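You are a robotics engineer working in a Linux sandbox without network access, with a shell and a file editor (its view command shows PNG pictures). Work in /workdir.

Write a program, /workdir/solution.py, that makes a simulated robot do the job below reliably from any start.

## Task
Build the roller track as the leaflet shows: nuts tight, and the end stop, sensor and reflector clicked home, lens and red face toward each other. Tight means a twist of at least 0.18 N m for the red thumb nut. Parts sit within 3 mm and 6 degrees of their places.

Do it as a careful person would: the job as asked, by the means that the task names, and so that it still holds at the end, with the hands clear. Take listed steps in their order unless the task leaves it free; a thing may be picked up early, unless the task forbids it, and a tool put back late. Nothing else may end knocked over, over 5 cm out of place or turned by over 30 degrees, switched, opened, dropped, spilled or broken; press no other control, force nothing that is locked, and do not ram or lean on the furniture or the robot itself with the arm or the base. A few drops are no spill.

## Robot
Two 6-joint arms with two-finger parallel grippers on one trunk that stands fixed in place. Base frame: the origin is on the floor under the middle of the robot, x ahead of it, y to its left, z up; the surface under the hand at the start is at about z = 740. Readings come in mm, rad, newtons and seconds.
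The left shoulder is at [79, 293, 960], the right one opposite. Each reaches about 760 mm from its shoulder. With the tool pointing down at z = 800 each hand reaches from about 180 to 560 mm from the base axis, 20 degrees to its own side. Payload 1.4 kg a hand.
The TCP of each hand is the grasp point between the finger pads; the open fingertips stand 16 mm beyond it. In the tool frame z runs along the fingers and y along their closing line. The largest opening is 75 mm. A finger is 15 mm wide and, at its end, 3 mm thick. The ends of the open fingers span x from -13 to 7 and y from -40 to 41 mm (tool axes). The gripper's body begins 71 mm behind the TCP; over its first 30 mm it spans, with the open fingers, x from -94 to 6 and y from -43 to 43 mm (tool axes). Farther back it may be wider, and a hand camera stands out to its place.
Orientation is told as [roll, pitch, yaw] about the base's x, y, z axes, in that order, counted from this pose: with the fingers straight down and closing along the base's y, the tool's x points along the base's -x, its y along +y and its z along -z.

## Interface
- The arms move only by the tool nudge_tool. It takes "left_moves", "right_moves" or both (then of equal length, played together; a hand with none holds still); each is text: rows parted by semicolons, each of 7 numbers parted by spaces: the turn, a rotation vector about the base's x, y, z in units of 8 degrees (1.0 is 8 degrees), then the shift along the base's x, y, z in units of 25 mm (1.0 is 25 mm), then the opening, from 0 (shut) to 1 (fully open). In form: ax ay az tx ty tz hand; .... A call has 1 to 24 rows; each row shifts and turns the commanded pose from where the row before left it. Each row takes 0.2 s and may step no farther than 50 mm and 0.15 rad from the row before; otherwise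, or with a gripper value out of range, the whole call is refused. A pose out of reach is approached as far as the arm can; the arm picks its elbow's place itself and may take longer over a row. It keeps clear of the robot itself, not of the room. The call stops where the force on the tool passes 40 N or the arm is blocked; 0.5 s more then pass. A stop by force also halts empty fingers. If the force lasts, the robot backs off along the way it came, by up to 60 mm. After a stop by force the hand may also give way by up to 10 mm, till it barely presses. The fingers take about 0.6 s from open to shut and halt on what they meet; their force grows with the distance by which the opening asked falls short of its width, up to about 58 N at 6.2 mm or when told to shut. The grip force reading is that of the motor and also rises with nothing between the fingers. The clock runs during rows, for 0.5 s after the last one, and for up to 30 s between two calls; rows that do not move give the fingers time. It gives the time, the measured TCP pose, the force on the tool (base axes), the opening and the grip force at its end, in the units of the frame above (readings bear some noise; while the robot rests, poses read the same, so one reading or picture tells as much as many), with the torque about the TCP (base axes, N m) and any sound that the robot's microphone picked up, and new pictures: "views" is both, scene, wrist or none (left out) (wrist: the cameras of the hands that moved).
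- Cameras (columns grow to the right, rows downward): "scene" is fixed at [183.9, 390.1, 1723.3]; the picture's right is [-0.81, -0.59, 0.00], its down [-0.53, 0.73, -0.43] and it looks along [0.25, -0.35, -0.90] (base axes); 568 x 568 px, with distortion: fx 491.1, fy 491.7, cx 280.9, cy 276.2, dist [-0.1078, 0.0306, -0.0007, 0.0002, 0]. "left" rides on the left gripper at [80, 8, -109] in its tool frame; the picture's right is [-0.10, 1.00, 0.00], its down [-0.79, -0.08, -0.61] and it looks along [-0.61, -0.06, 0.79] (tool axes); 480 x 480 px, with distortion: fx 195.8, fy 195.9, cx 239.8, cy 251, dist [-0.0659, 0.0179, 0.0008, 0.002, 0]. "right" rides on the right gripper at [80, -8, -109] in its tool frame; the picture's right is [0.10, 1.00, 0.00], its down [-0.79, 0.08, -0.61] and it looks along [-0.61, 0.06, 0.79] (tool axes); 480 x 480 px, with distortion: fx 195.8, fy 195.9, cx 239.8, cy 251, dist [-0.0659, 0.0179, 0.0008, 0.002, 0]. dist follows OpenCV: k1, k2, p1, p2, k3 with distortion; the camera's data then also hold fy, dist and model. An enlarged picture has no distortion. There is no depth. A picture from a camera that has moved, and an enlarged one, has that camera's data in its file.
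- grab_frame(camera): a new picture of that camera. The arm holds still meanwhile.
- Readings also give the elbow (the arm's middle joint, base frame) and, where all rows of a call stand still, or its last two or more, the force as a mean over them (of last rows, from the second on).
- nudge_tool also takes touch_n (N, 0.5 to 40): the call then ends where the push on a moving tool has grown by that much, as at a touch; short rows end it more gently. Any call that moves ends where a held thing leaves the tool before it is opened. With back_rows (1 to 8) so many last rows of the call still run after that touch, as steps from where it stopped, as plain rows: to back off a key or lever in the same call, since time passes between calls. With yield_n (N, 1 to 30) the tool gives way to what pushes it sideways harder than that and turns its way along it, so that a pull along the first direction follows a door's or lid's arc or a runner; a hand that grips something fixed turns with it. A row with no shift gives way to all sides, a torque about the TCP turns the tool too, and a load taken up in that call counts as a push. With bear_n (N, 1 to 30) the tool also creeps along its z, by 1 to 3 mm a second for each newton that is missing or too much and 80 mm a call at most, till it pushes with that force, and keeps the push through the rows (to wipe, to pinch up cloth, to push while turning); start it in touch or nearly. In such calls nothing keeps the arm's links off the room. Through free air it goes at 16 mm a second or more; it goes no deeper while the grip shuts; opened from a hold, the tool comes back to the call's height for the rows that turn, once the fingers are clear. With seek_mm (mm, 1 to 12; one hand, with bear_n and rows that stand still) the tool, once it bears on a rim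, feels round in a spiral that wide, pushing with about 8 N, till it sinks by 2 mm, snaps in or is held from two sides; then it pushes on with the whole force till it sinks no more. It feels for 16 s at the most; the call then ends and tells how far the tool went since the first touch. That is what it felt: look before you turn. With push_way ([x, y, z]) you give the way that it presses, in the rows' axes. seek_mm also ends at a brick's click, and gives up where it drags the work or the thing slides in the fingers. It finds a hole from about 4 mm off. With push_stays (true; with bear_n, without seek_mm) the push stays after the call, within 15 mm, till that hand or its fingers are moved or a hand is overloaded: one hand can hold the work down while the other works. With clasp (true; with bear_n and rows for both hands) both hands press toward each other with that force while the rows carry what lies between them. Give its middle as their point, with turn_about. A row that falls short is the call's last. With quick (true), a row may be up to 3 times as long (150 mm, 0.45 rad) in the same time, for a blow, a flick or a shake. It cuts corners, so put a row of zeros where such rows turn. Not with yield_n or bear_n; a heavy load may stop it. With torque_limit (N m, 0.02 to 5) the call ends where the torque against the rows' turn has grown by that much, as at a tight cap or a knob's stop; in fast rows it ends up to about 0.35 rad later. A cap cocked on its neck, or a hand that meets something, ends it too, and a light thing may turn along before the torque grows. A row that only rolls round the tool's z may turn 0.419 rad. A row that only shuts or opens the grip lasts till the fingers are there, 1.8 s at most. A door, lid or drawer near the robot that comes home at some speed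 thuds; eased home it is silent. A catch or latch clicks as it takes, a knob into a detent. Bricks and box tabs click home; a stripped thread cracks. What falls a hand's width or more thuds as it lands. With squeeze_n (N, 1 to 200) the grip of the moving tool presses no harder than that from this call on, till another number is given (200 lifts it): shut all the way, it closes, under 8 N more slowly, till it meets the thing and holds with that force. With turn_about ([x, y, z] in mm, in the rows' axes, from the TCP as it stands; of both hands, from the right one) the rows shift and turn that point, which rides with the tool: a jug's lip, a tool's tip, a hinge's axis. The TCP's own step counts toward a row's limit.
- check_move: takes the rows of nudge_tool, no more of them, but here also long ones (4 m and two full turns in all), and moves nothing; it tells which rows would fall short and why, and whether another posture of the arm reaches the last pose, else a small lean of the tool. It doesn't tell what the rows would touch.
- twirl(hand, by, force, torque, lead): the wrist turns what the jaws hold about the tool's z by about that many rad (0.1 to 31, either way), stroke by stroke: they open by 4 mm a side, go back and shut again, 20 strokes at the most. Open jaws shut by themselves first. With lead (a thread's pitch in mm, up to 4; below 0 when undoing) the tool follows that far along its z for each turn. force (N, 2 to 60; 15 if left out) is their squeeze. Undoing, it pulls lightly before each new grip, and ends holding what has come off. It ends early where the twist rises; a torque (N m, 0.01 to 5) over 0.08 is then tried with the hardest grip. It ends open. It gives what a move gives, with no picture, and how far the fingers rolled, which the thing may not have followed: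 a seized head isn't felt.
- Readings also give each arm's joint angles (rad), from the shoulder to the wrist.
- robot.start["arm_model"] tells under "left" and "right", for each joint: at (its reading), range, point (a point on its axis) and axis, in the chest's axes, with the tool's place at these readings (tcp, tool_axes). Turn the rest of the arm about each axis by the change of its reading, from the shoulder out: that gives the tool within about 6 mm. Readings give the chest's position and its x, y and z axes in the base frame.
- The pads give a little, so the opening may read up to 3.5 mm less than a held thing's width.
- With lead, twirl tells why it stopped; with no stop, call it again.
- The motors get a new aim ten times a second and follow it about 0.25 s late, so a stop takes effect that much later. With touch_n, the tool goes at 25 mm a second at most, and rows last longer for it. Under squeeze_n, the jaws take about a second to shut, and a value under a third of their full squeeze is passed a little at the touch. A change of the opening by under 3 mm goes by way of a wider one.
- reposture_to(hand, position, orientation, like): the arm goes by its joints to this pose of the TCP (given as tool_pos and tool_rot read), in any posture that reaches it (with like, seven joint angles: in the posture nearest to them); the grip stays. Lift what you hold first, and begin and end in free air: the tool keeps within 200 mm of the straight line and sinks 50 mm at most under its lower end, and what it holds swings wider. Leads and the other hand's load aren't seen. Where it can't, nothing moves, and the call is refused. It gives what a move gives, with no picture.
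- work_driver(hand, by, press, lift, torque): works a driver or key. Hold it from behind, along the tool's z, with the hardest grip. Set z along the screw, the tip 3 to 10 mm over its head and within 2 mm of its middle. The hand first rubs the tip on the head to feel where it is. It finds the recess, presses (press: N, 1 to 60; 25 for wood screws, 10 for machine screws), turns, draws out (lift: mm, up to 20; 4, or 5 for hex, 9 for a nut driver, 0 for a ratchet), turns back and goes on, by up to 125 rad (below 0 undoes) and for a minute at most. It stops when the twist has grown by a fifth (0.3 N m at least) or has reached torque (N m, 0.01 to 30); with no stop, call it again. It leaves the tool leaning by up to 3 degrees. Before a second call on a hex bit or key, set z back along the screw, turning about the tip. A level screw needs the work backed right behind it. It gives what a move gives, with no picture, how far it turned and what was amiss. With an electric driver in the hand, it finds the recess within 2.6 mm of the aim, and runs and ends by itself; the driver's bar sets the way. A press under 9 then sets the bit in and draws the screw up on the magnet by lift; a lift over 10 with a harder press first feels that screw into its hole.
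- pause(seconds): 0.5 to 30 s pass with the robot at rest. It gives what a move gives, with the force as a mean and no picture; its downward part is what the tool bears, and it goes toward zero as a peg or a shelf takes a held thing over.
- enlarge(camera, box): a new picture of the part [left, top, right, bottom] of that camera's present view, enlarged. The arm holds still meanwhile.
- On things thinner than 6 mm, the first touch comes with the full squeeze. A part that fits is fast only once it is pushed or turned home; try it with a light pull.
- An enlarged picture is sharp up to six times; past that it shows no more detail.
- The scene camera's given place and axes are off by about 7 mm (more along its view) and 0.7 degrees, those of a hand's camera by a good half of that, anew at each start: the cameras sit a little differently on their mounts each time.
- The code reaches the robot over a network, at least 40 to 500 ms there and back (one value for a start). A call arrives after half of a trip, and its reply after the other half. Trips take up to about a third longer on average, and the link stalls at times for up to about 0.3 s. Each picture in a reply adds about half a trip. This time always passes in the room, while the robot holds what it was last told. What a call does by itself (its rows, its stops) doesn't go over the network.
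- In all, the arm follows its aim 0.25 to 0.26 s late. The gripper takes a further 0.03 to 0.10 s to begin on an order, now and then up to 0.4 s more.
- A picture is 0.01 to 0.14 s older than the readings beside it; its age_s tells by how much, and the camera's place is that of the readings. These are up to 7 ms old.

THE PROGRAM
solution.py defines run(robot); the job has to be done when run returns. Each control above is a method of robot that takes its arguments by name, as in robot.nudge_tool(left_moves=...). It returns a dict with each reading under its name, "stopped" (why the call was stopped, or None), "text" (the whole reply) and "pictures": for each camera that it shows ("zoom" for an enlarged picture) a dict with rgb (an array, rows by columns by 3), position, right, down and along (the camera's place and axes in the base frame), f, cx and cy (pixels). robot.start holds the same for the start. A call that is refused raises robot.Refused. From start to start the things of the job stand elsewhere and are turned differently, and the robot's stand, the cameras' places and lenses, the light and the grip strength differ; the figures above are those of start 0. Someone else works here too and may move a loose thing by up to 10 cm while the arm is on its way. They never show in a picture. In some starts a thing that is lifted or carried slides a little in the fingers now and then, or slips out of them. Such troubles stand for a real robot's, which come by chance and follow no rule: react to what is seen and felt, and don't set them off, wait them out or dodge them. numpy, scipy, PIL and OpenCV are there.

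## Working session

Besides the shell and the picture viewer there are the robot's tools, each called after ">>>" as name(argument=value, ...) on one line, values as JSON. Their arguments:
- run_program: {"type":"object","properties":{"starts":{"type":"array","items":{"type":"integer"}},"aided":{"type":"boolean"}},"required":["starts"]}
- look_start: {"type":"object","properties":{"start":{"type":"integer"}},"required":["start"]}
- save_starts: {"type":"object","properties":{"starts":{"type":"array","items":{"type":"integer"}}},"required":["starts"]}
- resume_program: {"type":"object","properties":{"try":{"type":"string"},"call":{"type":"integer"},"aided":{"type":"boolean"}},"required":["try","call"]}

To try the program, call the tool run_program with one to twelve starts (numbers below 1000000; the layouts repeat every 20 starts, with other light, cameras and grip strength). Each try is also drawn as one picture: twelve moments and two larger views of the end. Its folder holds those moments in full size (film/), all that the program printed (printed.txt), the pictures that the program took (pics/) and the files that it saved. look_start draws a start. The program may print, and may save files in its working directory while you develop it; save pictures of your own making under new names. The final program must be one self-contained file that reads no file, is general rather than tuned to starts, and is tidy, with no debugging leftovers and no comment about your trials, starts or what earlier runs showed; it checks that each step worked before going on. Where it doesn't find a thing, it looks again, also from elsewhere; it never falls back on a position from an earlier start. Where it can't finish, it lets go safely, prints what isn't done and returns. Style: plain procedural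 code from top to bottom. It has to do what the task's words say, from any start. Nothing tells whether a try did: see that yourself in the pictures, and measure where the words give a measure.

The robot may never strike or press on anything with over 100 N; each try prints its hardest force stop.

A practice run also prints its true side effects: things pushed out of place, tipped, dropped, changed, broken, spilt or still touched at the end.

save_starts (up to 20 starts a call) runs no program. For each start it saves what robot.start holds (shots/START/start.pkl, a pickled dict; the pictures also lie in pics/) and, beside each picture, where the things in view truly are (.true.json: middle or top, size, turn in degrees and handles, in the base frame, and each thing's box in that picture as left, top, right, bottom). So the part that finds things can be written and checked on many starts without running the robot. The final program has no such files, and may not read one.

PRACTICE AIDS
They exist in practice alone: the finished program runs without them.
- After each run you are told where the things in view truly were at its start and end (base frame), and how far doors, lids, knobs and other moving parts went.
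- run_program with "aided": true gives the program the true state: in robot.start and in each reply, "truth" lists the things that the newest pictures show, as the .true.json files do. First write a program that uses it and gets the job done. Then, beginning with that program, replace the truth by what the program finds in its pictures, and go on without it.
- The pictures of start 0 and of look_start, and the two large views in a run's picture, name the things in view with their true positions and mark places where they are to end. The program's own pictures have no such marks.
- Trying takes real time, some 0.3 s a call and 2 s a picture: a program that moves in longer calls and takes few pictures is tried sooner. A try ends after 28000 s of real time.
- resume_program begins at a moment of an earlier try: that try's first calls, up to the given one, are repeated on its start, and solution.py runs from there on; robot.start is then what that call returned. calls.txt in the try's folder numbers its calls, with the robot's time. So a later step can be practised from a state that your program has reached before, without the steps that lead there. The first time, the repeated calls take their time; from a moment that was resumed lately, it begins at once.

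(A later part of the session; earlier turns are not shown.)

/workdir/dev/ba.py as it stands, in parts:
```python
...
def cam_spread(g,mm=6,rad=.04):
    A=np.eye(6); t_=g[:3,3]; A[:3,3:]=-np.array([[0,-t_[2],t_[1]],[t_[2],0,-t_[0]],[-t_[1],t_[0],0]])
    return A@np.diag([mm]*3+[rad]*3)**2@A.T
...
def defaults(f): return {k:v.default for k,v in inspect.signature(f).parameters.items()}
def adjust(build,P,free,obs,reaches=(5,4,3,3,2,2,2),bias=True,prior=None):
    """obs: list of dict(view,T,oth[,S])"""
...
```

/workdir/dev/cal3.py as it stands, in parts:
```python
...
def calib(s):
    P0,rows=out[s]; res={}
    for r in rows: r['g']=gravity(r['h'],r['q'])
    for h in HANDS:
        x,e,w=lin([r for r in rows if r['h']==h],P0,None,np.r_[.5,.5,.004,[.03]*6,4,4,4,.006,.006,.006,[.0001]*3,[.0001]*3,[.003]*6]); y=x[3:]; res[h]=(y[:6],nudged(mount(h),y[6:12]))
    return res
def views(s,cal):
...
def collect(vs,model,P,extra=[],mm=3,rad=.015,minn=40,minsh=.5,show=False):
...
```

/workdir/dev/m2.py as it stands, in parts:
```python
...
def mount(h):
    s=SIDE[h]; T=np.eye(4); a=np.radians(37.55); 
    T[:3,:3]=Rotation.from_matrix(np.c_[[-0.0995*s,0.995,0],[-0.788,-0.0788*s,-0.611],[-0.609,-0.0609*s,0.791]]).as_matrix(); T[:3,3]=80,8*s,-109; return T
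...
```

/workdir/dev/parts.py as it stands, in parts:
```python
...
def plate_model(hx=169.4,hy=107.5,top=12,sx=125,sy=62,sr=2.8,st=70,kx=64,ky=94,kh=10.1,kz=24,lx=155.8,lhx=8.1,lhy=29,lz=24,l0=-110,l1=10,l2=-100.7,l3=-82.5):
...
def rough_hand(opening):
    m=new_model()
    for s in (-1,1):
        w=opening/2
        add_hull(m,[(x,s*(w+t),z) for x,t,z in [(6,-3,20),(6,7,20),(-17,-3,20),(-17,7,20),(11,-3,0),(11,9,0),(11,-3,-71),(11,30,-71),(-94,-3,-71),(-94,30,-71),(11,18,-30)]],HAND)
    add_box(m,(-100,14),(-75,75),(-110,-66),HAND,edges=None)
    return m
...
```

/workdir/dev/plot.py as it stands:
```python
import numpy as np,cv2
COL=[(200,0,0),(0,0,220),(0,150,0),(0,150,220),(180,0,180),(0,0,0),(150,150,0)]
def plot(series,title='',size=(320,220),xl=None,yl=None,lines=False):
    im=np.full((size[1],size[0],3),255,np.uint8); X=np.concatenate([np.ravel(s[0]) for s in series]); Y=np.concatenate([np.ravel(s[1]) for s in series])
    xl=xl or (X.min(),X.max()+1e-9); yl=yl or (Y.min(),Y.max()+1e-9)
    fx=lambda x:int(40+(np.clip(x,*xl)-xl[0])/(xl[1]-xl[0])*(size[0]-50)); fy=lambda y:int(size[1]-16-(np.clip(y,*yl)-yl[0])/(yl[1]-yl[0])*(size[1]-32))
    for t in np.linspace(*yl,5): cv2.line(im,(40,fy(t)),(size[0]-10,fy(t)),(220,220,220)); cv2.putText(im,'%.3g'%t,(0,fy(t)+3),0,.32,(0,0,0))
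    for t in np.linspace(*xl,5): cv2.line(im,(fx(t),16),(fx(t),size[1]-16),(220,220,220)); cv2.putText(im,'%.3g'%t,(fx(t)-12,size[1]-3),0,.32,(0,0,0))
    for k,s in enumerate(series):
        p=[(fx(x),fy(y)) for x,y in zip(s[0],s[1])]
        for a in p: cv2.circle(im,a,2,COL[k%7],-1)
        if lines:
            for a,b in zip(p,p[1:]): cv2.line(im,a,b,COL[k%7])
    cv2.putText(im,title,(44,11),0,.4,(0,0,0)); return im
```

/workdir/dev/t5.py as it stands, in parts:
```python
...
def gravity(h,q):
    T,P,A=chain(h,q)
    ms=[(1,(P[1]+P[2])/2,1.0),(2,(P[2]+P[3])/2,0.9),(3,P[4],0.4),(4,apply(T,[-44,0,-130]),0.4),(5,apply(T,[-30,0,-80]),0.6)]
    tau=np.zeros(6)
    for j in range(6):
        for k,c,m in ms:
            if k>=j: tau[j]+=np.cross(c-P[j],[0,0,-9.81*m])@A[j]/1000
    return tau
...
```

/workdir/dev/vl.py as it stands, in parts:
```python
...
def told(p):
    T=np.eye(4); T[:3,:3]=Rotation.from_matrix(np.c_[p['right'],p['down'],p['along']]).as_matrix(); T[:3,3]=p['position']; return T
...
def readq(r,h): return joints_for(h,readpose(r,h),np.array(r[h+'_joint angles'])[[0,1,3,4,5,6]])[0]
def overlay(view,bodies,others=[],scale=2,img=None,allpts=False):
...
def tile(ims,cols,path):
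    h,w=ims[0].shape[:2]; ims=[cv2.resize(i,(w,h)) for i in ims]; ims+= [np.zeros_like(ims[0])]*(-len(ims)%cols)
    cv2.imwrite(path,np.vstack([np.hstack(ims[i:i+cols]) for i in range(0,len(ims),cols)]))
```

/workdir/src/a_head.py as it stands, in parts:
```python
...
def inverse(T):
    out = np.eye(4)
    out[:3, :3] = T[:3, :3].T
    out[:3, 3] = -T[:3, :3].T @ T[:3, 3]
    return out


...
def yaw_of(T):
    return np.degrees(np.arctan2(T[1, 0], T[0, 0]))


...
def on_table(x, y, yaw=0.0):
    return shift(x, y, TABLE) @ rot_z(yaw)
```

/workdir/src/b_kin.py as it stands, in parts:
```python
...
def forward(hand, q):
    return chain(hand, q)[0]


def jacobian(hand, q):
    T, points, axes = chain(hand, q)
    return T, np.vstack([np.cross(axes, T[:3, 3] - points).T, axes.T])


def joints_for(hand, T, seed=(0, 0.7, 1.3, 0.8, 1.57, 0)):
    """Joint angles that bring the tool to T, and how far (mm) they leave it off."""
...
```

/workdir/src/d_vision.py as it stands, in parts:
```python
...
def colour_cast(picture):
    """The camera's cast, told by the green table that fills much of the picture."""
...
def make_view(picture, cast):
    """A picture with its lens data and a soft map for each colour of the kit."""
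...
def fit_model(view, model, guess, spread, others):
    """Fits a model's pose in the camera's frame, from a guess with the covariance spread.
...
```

View /workdir/tmp/a.png

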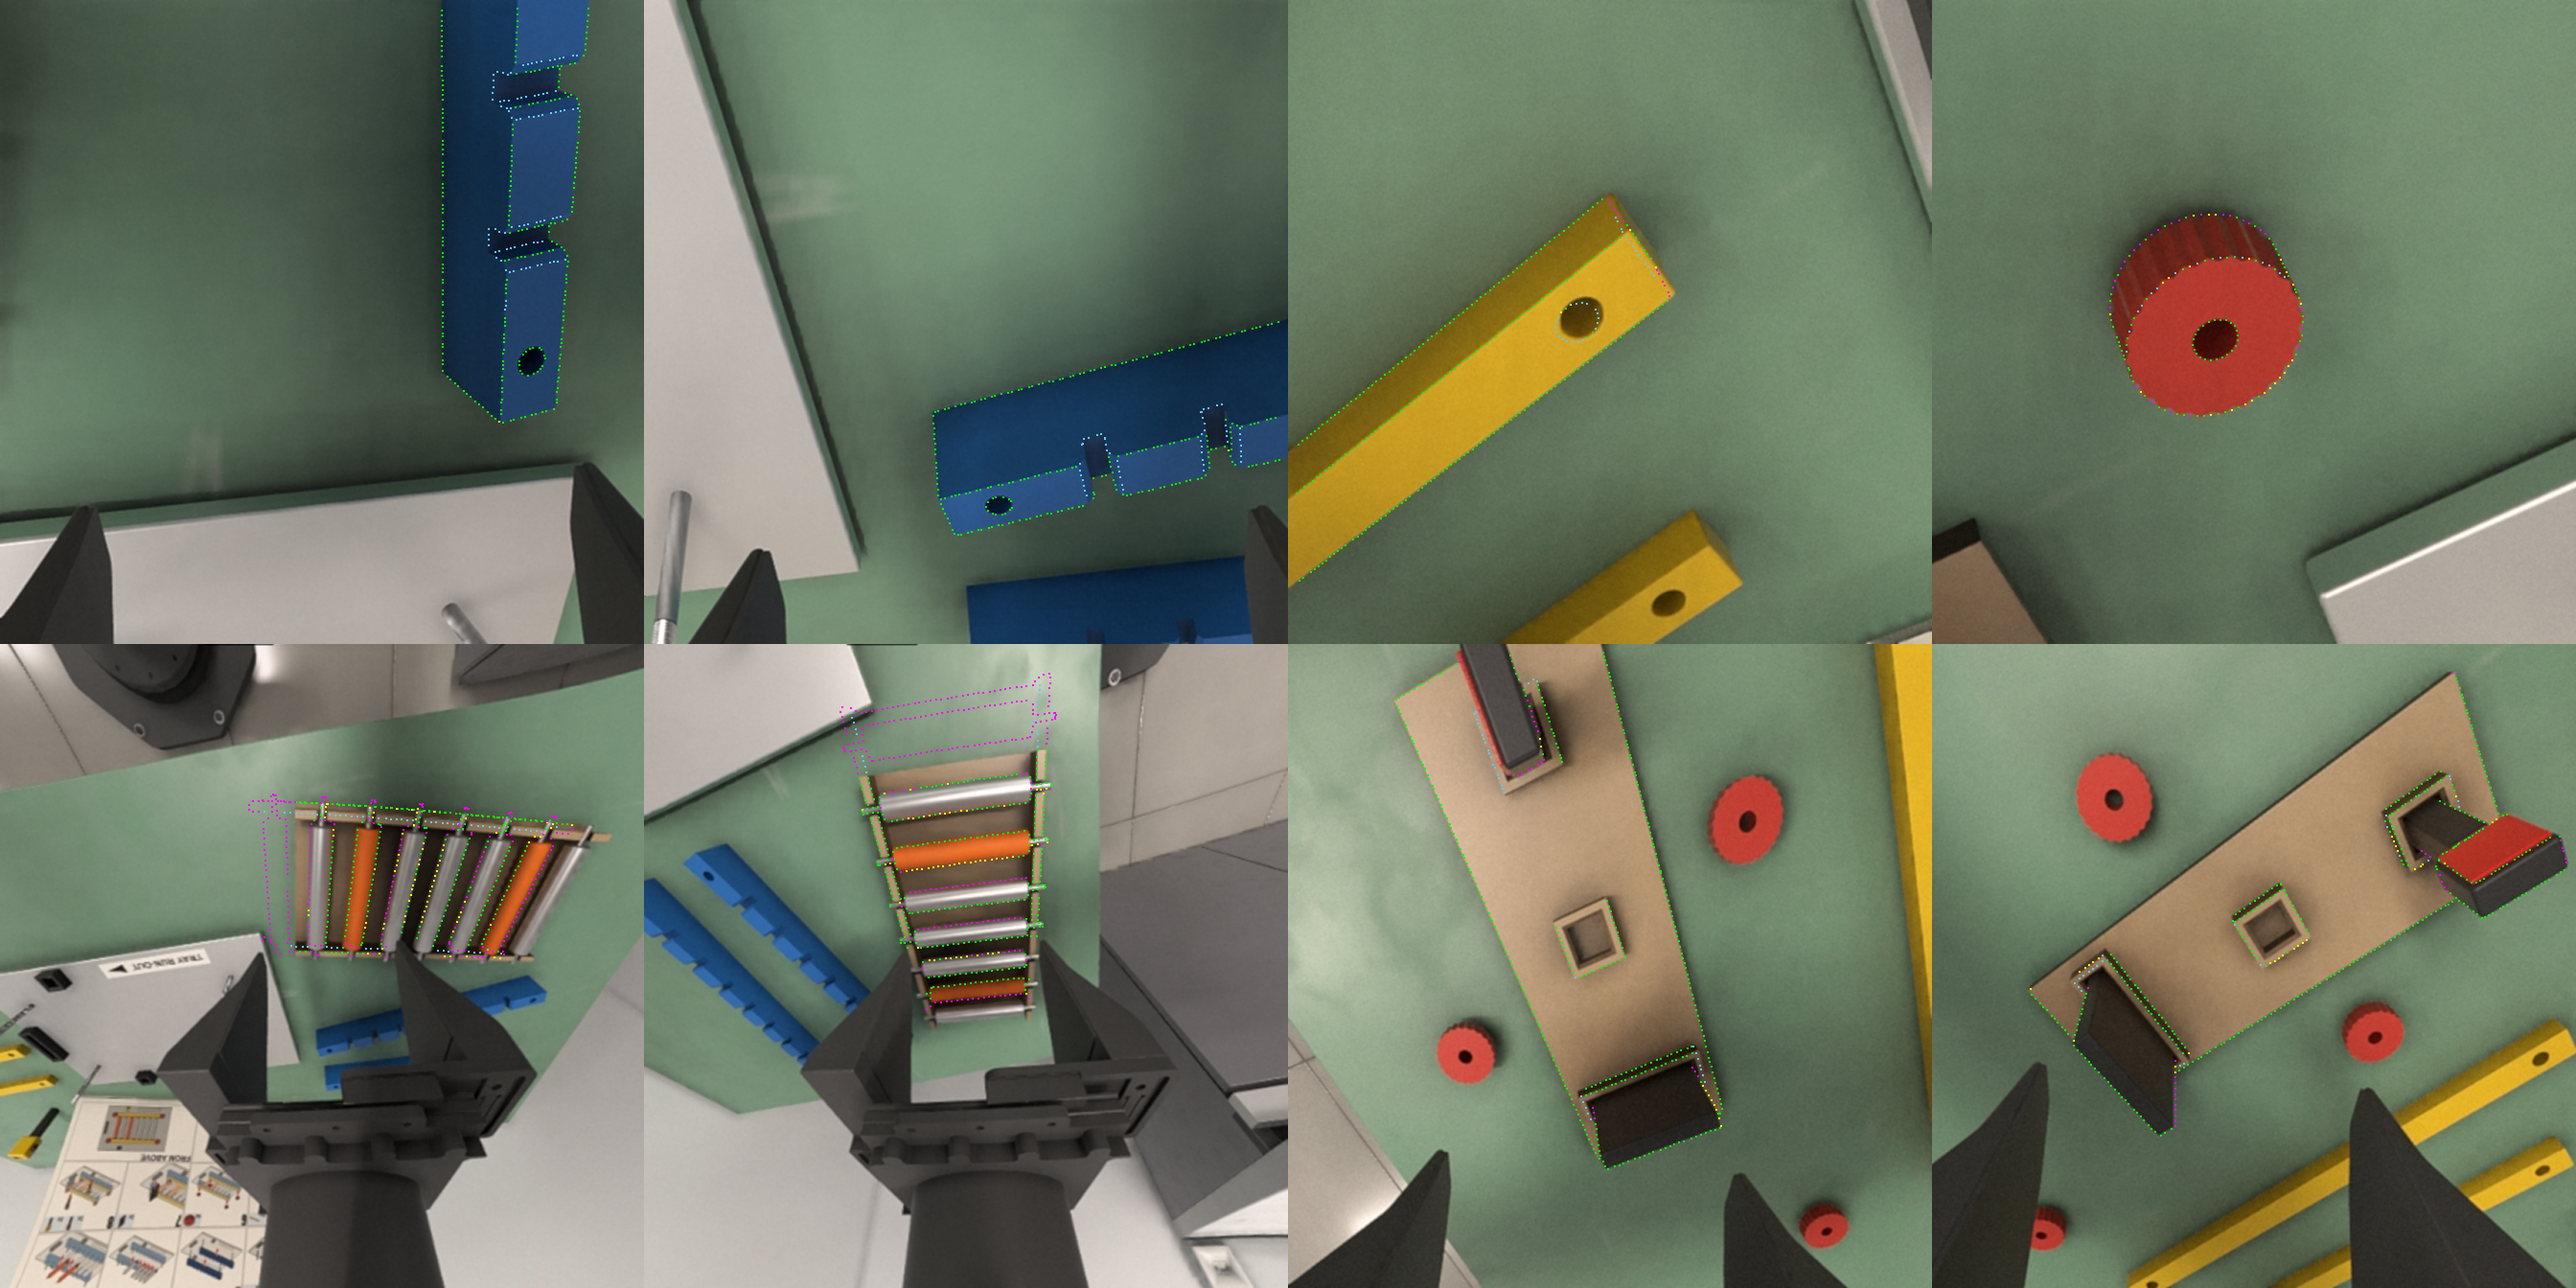

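```bash
cd /workdir/dev; sed -i 's/def cradle_model(.*/def cradle_model(hl=126,hy=62,wt=6,H=23,fl=3,pitch=36,az=20,nw=3.5,hb=51.5,r=9,pr=2.5):/; s/def holder_model(.*/def holder_model(hx=95,hy=35,t=5,sz=14,a=65,b=-5,c=-70,k=10,ex=8.5,ey=29,ez=66,p=5.5,z0=57,z1=86,y0=-5,y1=5,rh=11.4,ry=10.4,r0=58,r1=85,rx=-6):/' parts.py; cat > t14.py <<'E'
from cal3 import *
P0,rows=out[3]; out[3]=(on_table(585,70,-90),rows)
vs=views(3,calib(3)); ims=[]
def go(name,build,P,free,vs,mm=1.2,rad=.004):
    D=defaults(build); print(name)
    for rep in range(3):
        obs,P=collect(vs,build(**D),P,minsh=.3 if rep==0 else .5,mm=[8,3,mm][rep],rad=[.02,.01,rad][rep],minn=25)
        if rep: D=adjust(build,D,free,obs,reaches=(4,3,3,2,2))
    print(P[:3,3],yaw_of(P))
    obs.sort(key=lambda o:-o['n']*(1+3*(o['key']=='zoom')))
    return [overlay(o['view'],[(build(**D),o['T'])],o['oth'],scale=1.4) for o in obs[:2]]
ims+=go('cradle',cradle_model,on_table(463.5,408,79),['hl','hy','wt','H','fl','nw','hb','r','az','pitch'],vs)
ims+=go('holder',holder_model,on_table(476,-240,-90),['hx','hy','t','ez','sz','a','b','c','k','ex','ey','p','z0','z1','y0','y1','rh','ry','r0','r1','rx'],vs)
vs=views(7,calib(7)); print(out[7][0][:3,3])
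ims+=go('sensor',sensor_model,on_table(385+10,-166,-63+90),['p','z0','z1','x0','x1','hy'],vs)
ims+=go('sensor',sensor_model,on_table(385+10,-166,-63+180),['p','z0','z1','x0','x1','hy'],vs)
tile(ims,4,'../tmp/a.png')
E
time python3 t14.py
```

```text
cradle
40 zooms 4 median shift [ 0.27  0.33 -0.08 -0.37  0.02  0.24] share 0.7425506830948473
36 zooms 3 median shift [ 0.52  0.56 -0.03 -0.14  0.02  0.  ] share 0.7889676113360324
rms 0.59 n 13080 hl=129.11(0.07) hy=62.38(0.04) wt=5.86(0.03) H=20.28(0.11) fl=0.04(0.07) nw=3.60(0.08) hb=51.75(0.04) r=8.91(0.01) az=17.11(0.08) pitch=36.24(0.02)
38 zooms 4 median shift [ 0.79  2.14  1.33  0.11 -0.07  0.04] share 0.7810239739943112
rms 0.61 n 14079 hl=129.05(0.06) hy=62.35(0.03) wt=5.84(0.03) H=20.41(0.10) fl=0.03(0.08) nw=3.63(0.07) hb=51.69(0.03) r=8.88(0.01) az=17.29(0.08) pitch=36.24(0.02)
[465.07 411.03 740.  ] 79.28664851398766
holder
43 zooms 3 median shift [ 1.3  -2.16 -2.27 -0.24 -0.42  0.06] share 0.9344262295081968
44 zooms 3 median shift [-0.41  0.41 -1.86 -0.11 -0.26  0.04] share 0.9366165749144473
rms 0.34 n 9099 hx=96.52(0.12) hy=35.42(0.04) t=0.15(0.06) ez=60.24(0.16) sz=8.37(0.13) a=65.99(0.10) b=-4.93(0.10) c=-71.06(0.10) k=11.12(0.05) ex=9.19(0.08) ey=29.57(0.21) p=5.69(0.03) z0=52.16(0.16) z1=81.47(0.16) y0=-5.40(0.06) y1=4.63(0.06) rh=11.58(0.04) ry=10.48(0.07) r0=53.12(0.20) r1=80.71(0.19) rx=-6.06(0.08)
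46 zooms 4 median shift [ 0.8  -0.72  1.35 -0.15 -0.1   0.04] share 0.9679228004699703
rms 0.31 n 9396 hx=96.37(0.07) hy=35.36(0.03) t=0.06(0.04) ez=59.93(0.13) sz=8.49(0.12) a=65.78(0.08) b=-5.08(0.09) c=-71.02(0.07) k=11.20(0.04) ex=9.25(0.08) ey=30.46(0.09) p=5.67(0.03) z0=51.98(0.13) z1=81.30(0.13) y0=-5.37(0.06) y1=4.64(0.06) rh=11.55(0.04) ry=10.48(0.07) r0=52.97(0.19) r1=80.56(0.15) rx=-6.05(0.07)
[ 477.69 -242.47  740.  ] -89.86400751872876
[ 596.1  -136.21  740.  ]
sensor
24 zooms 0 median shift [ 2.66 -5.37  2.35 -0.29 -0.58  0.16] share 0.7974358974358975
19 zooms 0 median shift [-0.87 -1.32  0.71 -0.06 -0.23  0.12] share 0.7560975609756098
rms 0.43 n 1223 p=5.48(0.04) z0=50.72(0.44) z1=77.18(0.43) x0=-11.83(0.11) x1=9.86(0.11) hy=9.55(0.05)
15 zooms 0 median shift [-0.04 -0.45 -0.35 -0.03 -0.05  0.02] share 0.8955223880597015
rms 0.47 n 969 p=5.49(0.04) z0=50.36(0.31) z1=76.52(0.28) x0=-11.95(0.09) x1=9.84(0.09) hy=9.63(0.05)
[ 396.75 -173.14  740.  ] 27.303697775670173
sensor
21 zooms 0 median shift [ 2.3  -4.97 -3.05 -0.11  0.16  0.26] share 0.7169811320754716
19 zooms 0 median shift [-0.44 -1.27 -2.5  -0.06  0.14 -0.06] share 0.6578947368421053
rms 0.50 n 1113 p=5.45(0.04) z0=51.01(0.46) z1=77.06(0.43) x0=-8.64(0.19) x1=10.84(0.19) hy=10.31(0.06)
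17 zooms 0 median shift [ 0.11 -1.47 -0.09 -0.13 -0.08  0.08] share 0.7954545454545454
rms 0.52 n 1046 p=5.49(0.05) z0=51.51(0.39) z1=77.44(0.35) x0=-8.01(0.19) x1=11.40(0.19) hy=10.64(0.05)
[ 396.97 -173.71  740.  ] 117.27972145849668
real	0m46.273s
user	0m43.996s
sys	0m1.742s
```

View /workdir/tmp/a.png

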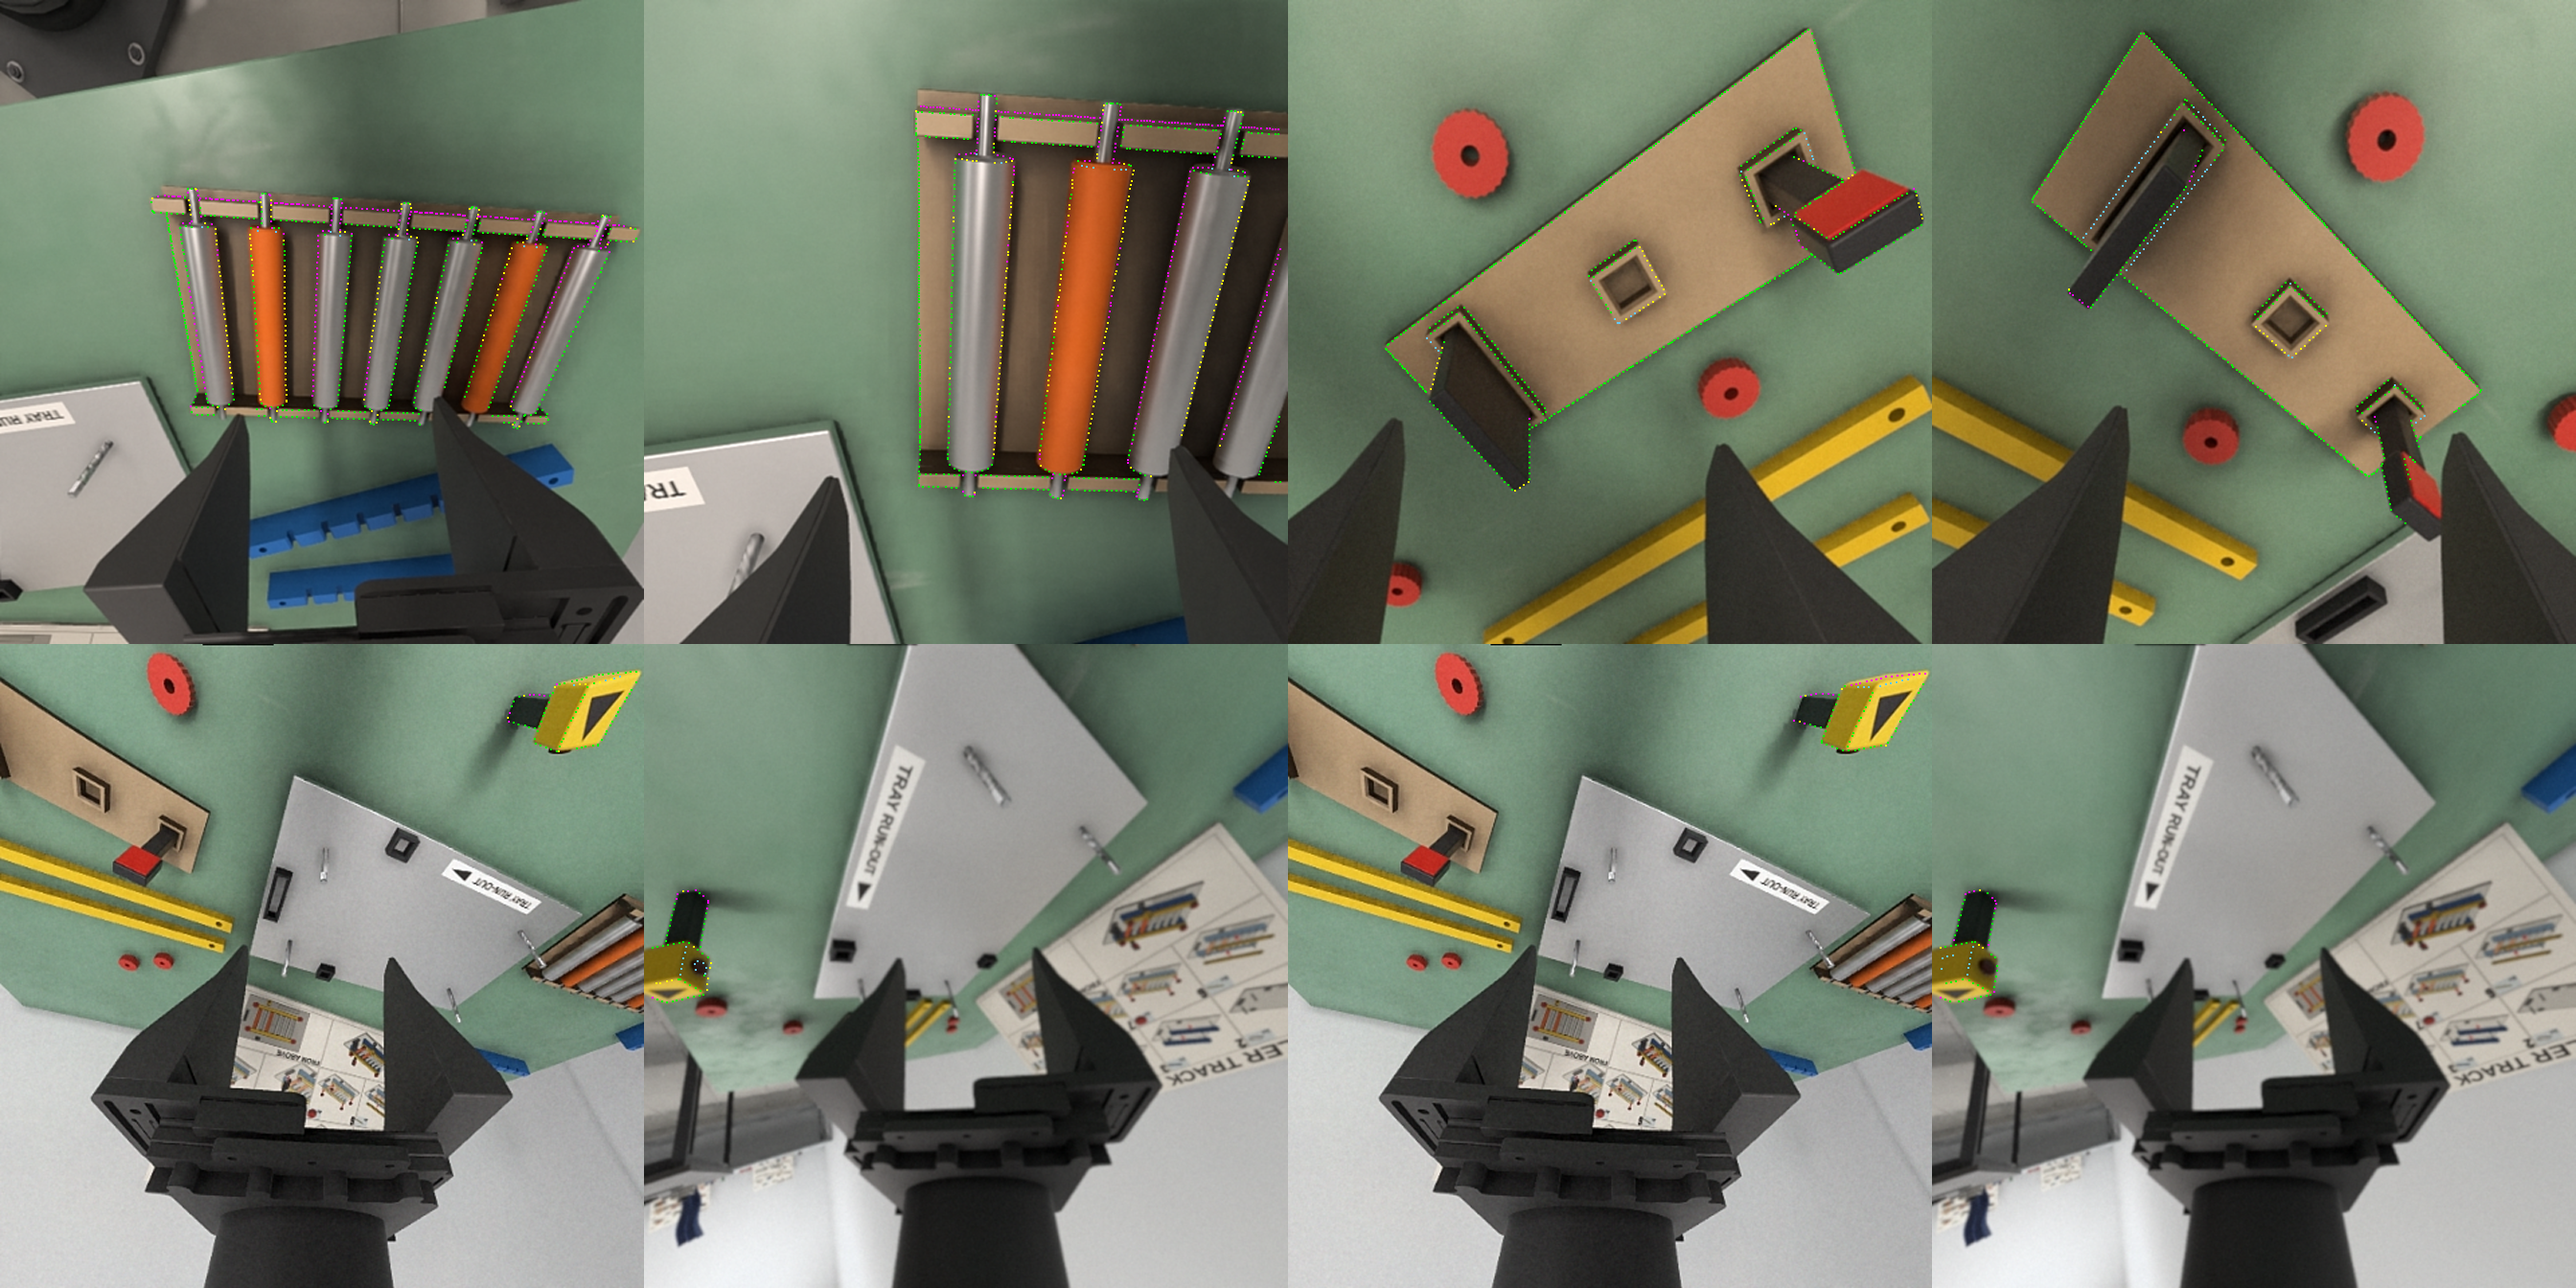

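```bash
cd /workdir/dev; cat > t15.py <<'E'
from t5 import *
from plot import plot
ims=[]
def series(L,h,sel):
    E=[];Tq=[];G=[]
    for r in L:
        if 'cmd' in r and r['cmd'][0]==h and 'time_s' in r and sel(r):
            q=readq(r,h); Tc=np.eye(4); Tc[:3,:3]=r['cmd'][2]; Tc[:3,3]=r['cmd'][1]; qc=joints_for(h,Tc,q)[0]
            if q[2]<.8: continue
            T,J=jacobian(h,q); J=J.copy(); J[:3]/=1000
            E.append(qc-q); Tq.append(-J.T@np.r_[r[h+'_wrist_force'],r[h+'_wrist_torque']]); G.append(gravity(h,q))
    return np.array(E),np.array(Tq),np.array(G)
for L,h,sel in ((pickle.load(open('../runs/009_start7/log.pkl','rb')),'right',lambda r:r['tag'][0]=='B'),(pickle.load(open('../runs/007_start3/log.pkl','rb'))[:55],'left',lambda r:1),(pickle.load(open('../runs/007_start0/log.pkl','rb'))[:55],'left',lambda r:1),(pickle.load(open('../runs/007_start0/log.pkl','rb'))[:55],'right',lambda r:1)):
    E,Tq,G=series(L,h,sel)
    for j in range(6):
        ims.append(plot([(E[:,j],Tq[:,j])],f'{h} j{j}')); c=np.polyfit(E[:,j],Tq[:,j],1); print('j%d k=%.1f off=%.4f res=%.3f |'%(j,c[0],-c[1]/c[0],np.std(Tq[:,j]-np.polyval(c,E[:,j]))),end=' ')
    print()
tile(ims,6,'../tmp/a.png')
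E
python3 t15.py
```

```text
j0 k=67.3 off=0.0026 res=0.289 | j1 k=-66.7 off=-0.0066 res=0.684 | j2 k=150.1 off=-0.0019 res=1.223 | j3 k=-187.5 off=-0.0001 res=1.014 | j4 k=-15.2 off=0.0095 res=0.100 | j5 k=0.6 off=-0.0472 res=0.194 | 
j0 k=13.2 off=0.0052 res=0.327 | j1 k=-16.3 off=-0.0037 res=0.854 | j2 k=98.8 off=0.0043 res=0.953 | j3 k=-86.0 off=-0.0028 res=0.879 | j4 k=6.5 off=-0.0033 res=0.110 | j5 k=0.9 off=0.0539 res=0.101 | 
j0 k=44.7 off=0.0021 res=0.295 | j1 k=-36.2 off=-0.0013 res=0.639 | j2 k=78.3 off=-0.0103 res=1.159 | j3 k=-23.5 off=0.0227 res=1.315 | j4 k=-5.5 off=0.0040 res=0.102 | j5 k=6.3 off=0.0016 res=0.132 | 
j0 k=35.3 off=-0.0026 res=0.283 | j1 k=-27.6 off=0.0009 res=0.564 | j2 k=101.5 off=-0.0113 res=0.951 | j3 k=-62.9 off=0.0045 res=1.069 | j4 k=-1.8 off=0.0013 res=0.095 | j5 k=4.1 off=-0.0077 res=0.091 | 
```

View /workdir/tmp/a.png

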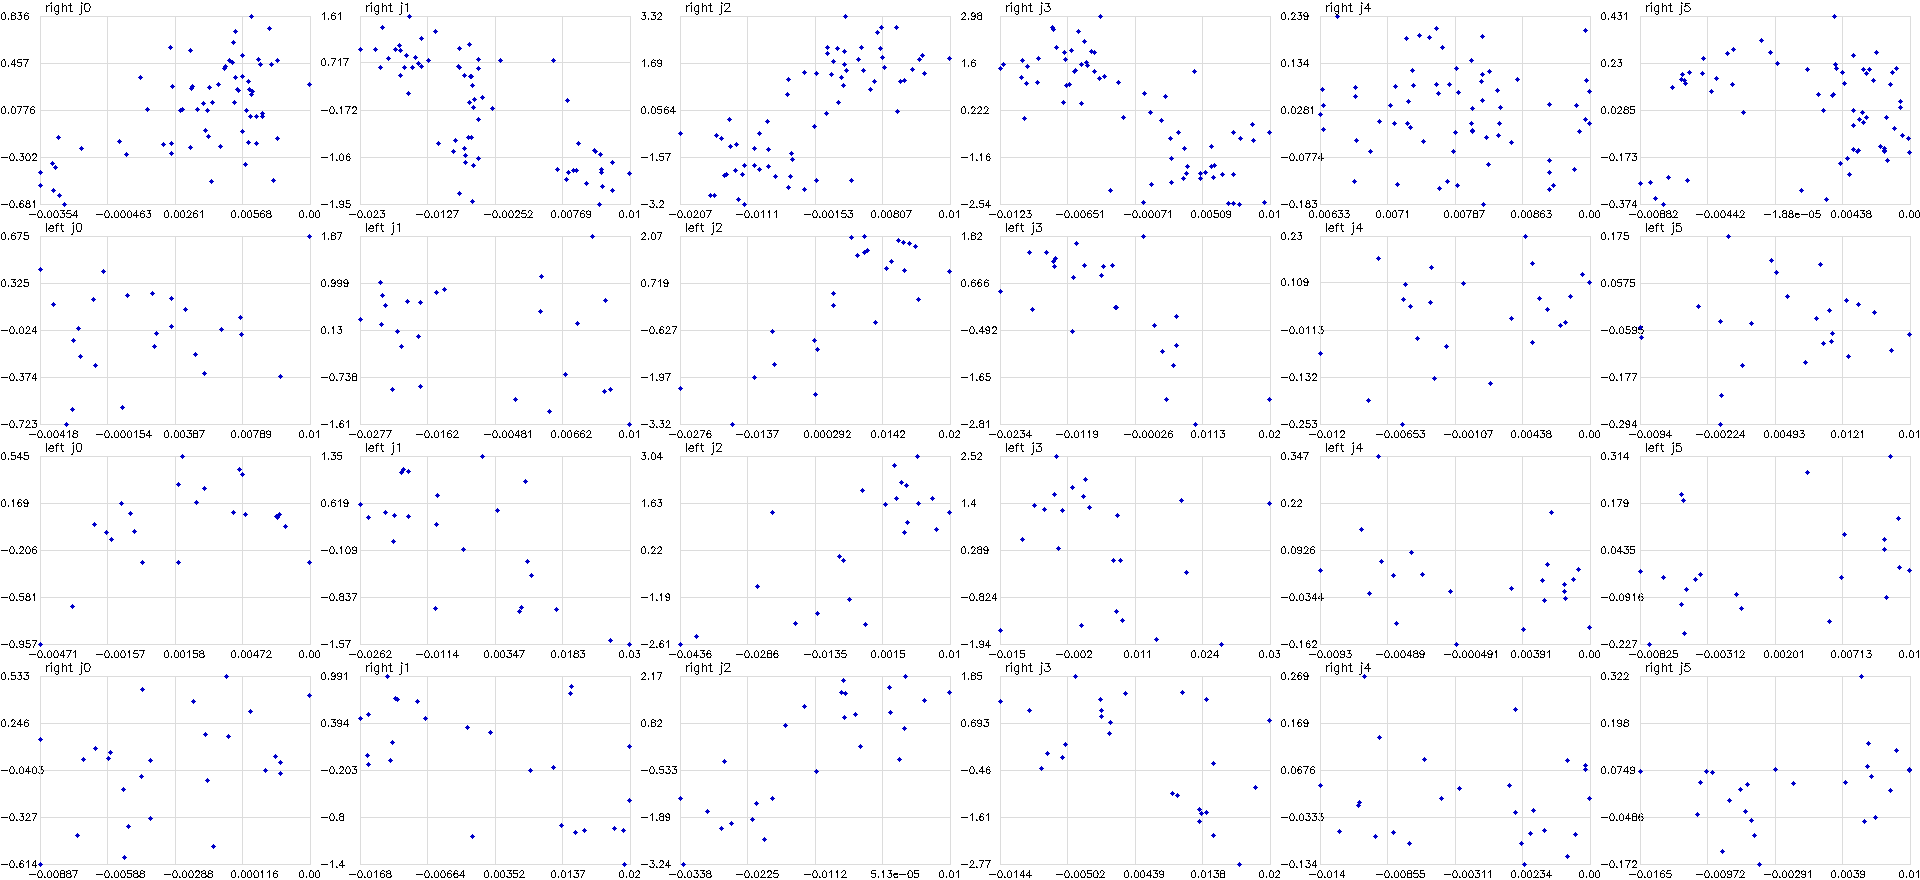

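```bash
cd /workdir/dev; cat > t16.py <<'E'
from cal3 import *
import json
print({z for s in range(20) for t in json.load(open(f'../shots/{s}/pics/000_scene.true.json'))['things'] if 'rail' in t['name'] for z in t['foot_top_z']}, [pickle.load(open(f'../shots/{s}/start.pkl','rb'))['chest position'] for s in range(0,20,4)])
L=pickle.load(open('../runs/009_start7/log.pkl','rb')); pm=plate_model(); h='right'; off,M=calib(7)[h]; P=out[7][0]
from plot import plot
ims=[]
for ax in (0,1):
    A=[];B=[];Q=[]
    for r in L:
        if r['tag']=='B%d'%ax:
            p=r['pictures'][h]; v=make_view(p,colour_cast(p)); q=readq(r,h); C=forward(h,q+off)@M; g=inverse(C)@P
            T,H,sh,n=fit_model(v,pm,g,cam_spread(g,5,.02),[(rough_hand(75),inverse(M)),(TABLE_M,inverse(C))])
            q2=joints_for(h,told(p)@inverse(mount(h)),q)[0]; Ct=P@inverse(T); Tc=np.eye(4); Tc[:3,:3]=r['cmd'][2]; Tc[:3,3]=r['cmd'][1]
            Tt=Ct@inverse(M); A.append(gap(Tt,forward(h,q+off))); B.append(gap(Tt,forward(h,q2+off))); Q.append([joints_for(h,Tc,q)[0],q,q2,joints_for(h,Tt,q)[0]-off,np.array(r[h+'_joint angles'])[[0,1,3,4,5,6]]])
    k=np.array([1,1,1,57,57,57]); print('read',np.std(A,0)*k,'told',np.std(B,0)*k,'step noise',np.std(np.diff(A,axis=0),0)*k/1.41,np.std(np.diff(B,axis=0),0)*k/1.41)
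    Q=np.array(Q); n=np.arange(len(Q))
    for j in range(6): ims.append(plot([(n,Q[:,i,j]-Q[:,0,j]-(i==3)*np.mean(Q[:,3,j]-Q[:,1,j])) for i in (1,2,3,4)],f'ax{ax} j{j} read,told,true,joint - cmd',lines=True))
tile(ims,6,'../tmp/a.png')
E
python3 t16.py
```

```text
{740.0, 774.0} [[0.0, -0.0, 959.8], [0.0, -0.1, 960.0], [-0.0, -0.0, 959.9], [-0.0, -0.0, 960.1], [0.1, -0.0, 960.1]]
read [0.38 0.88 0.54 0.05 0.11 0.07] told [0.39 0.85 0.57 0.04 0.11 0.06] step noise [0.23 0.35 0.2  0.05 0.05 0.03] [0.18 0.31 0.24 0.04 0.04 0.03]
read [0.69 5.97 0.95 0.06 0.36 0.13] told [0.71 5.97 0.99 0.06 0.35 0.14] step noise [0.27 2.57 0.51 0.05 0.16 0.05] [0.3  2.63 0.45 0.03 0.15 0.04]
```

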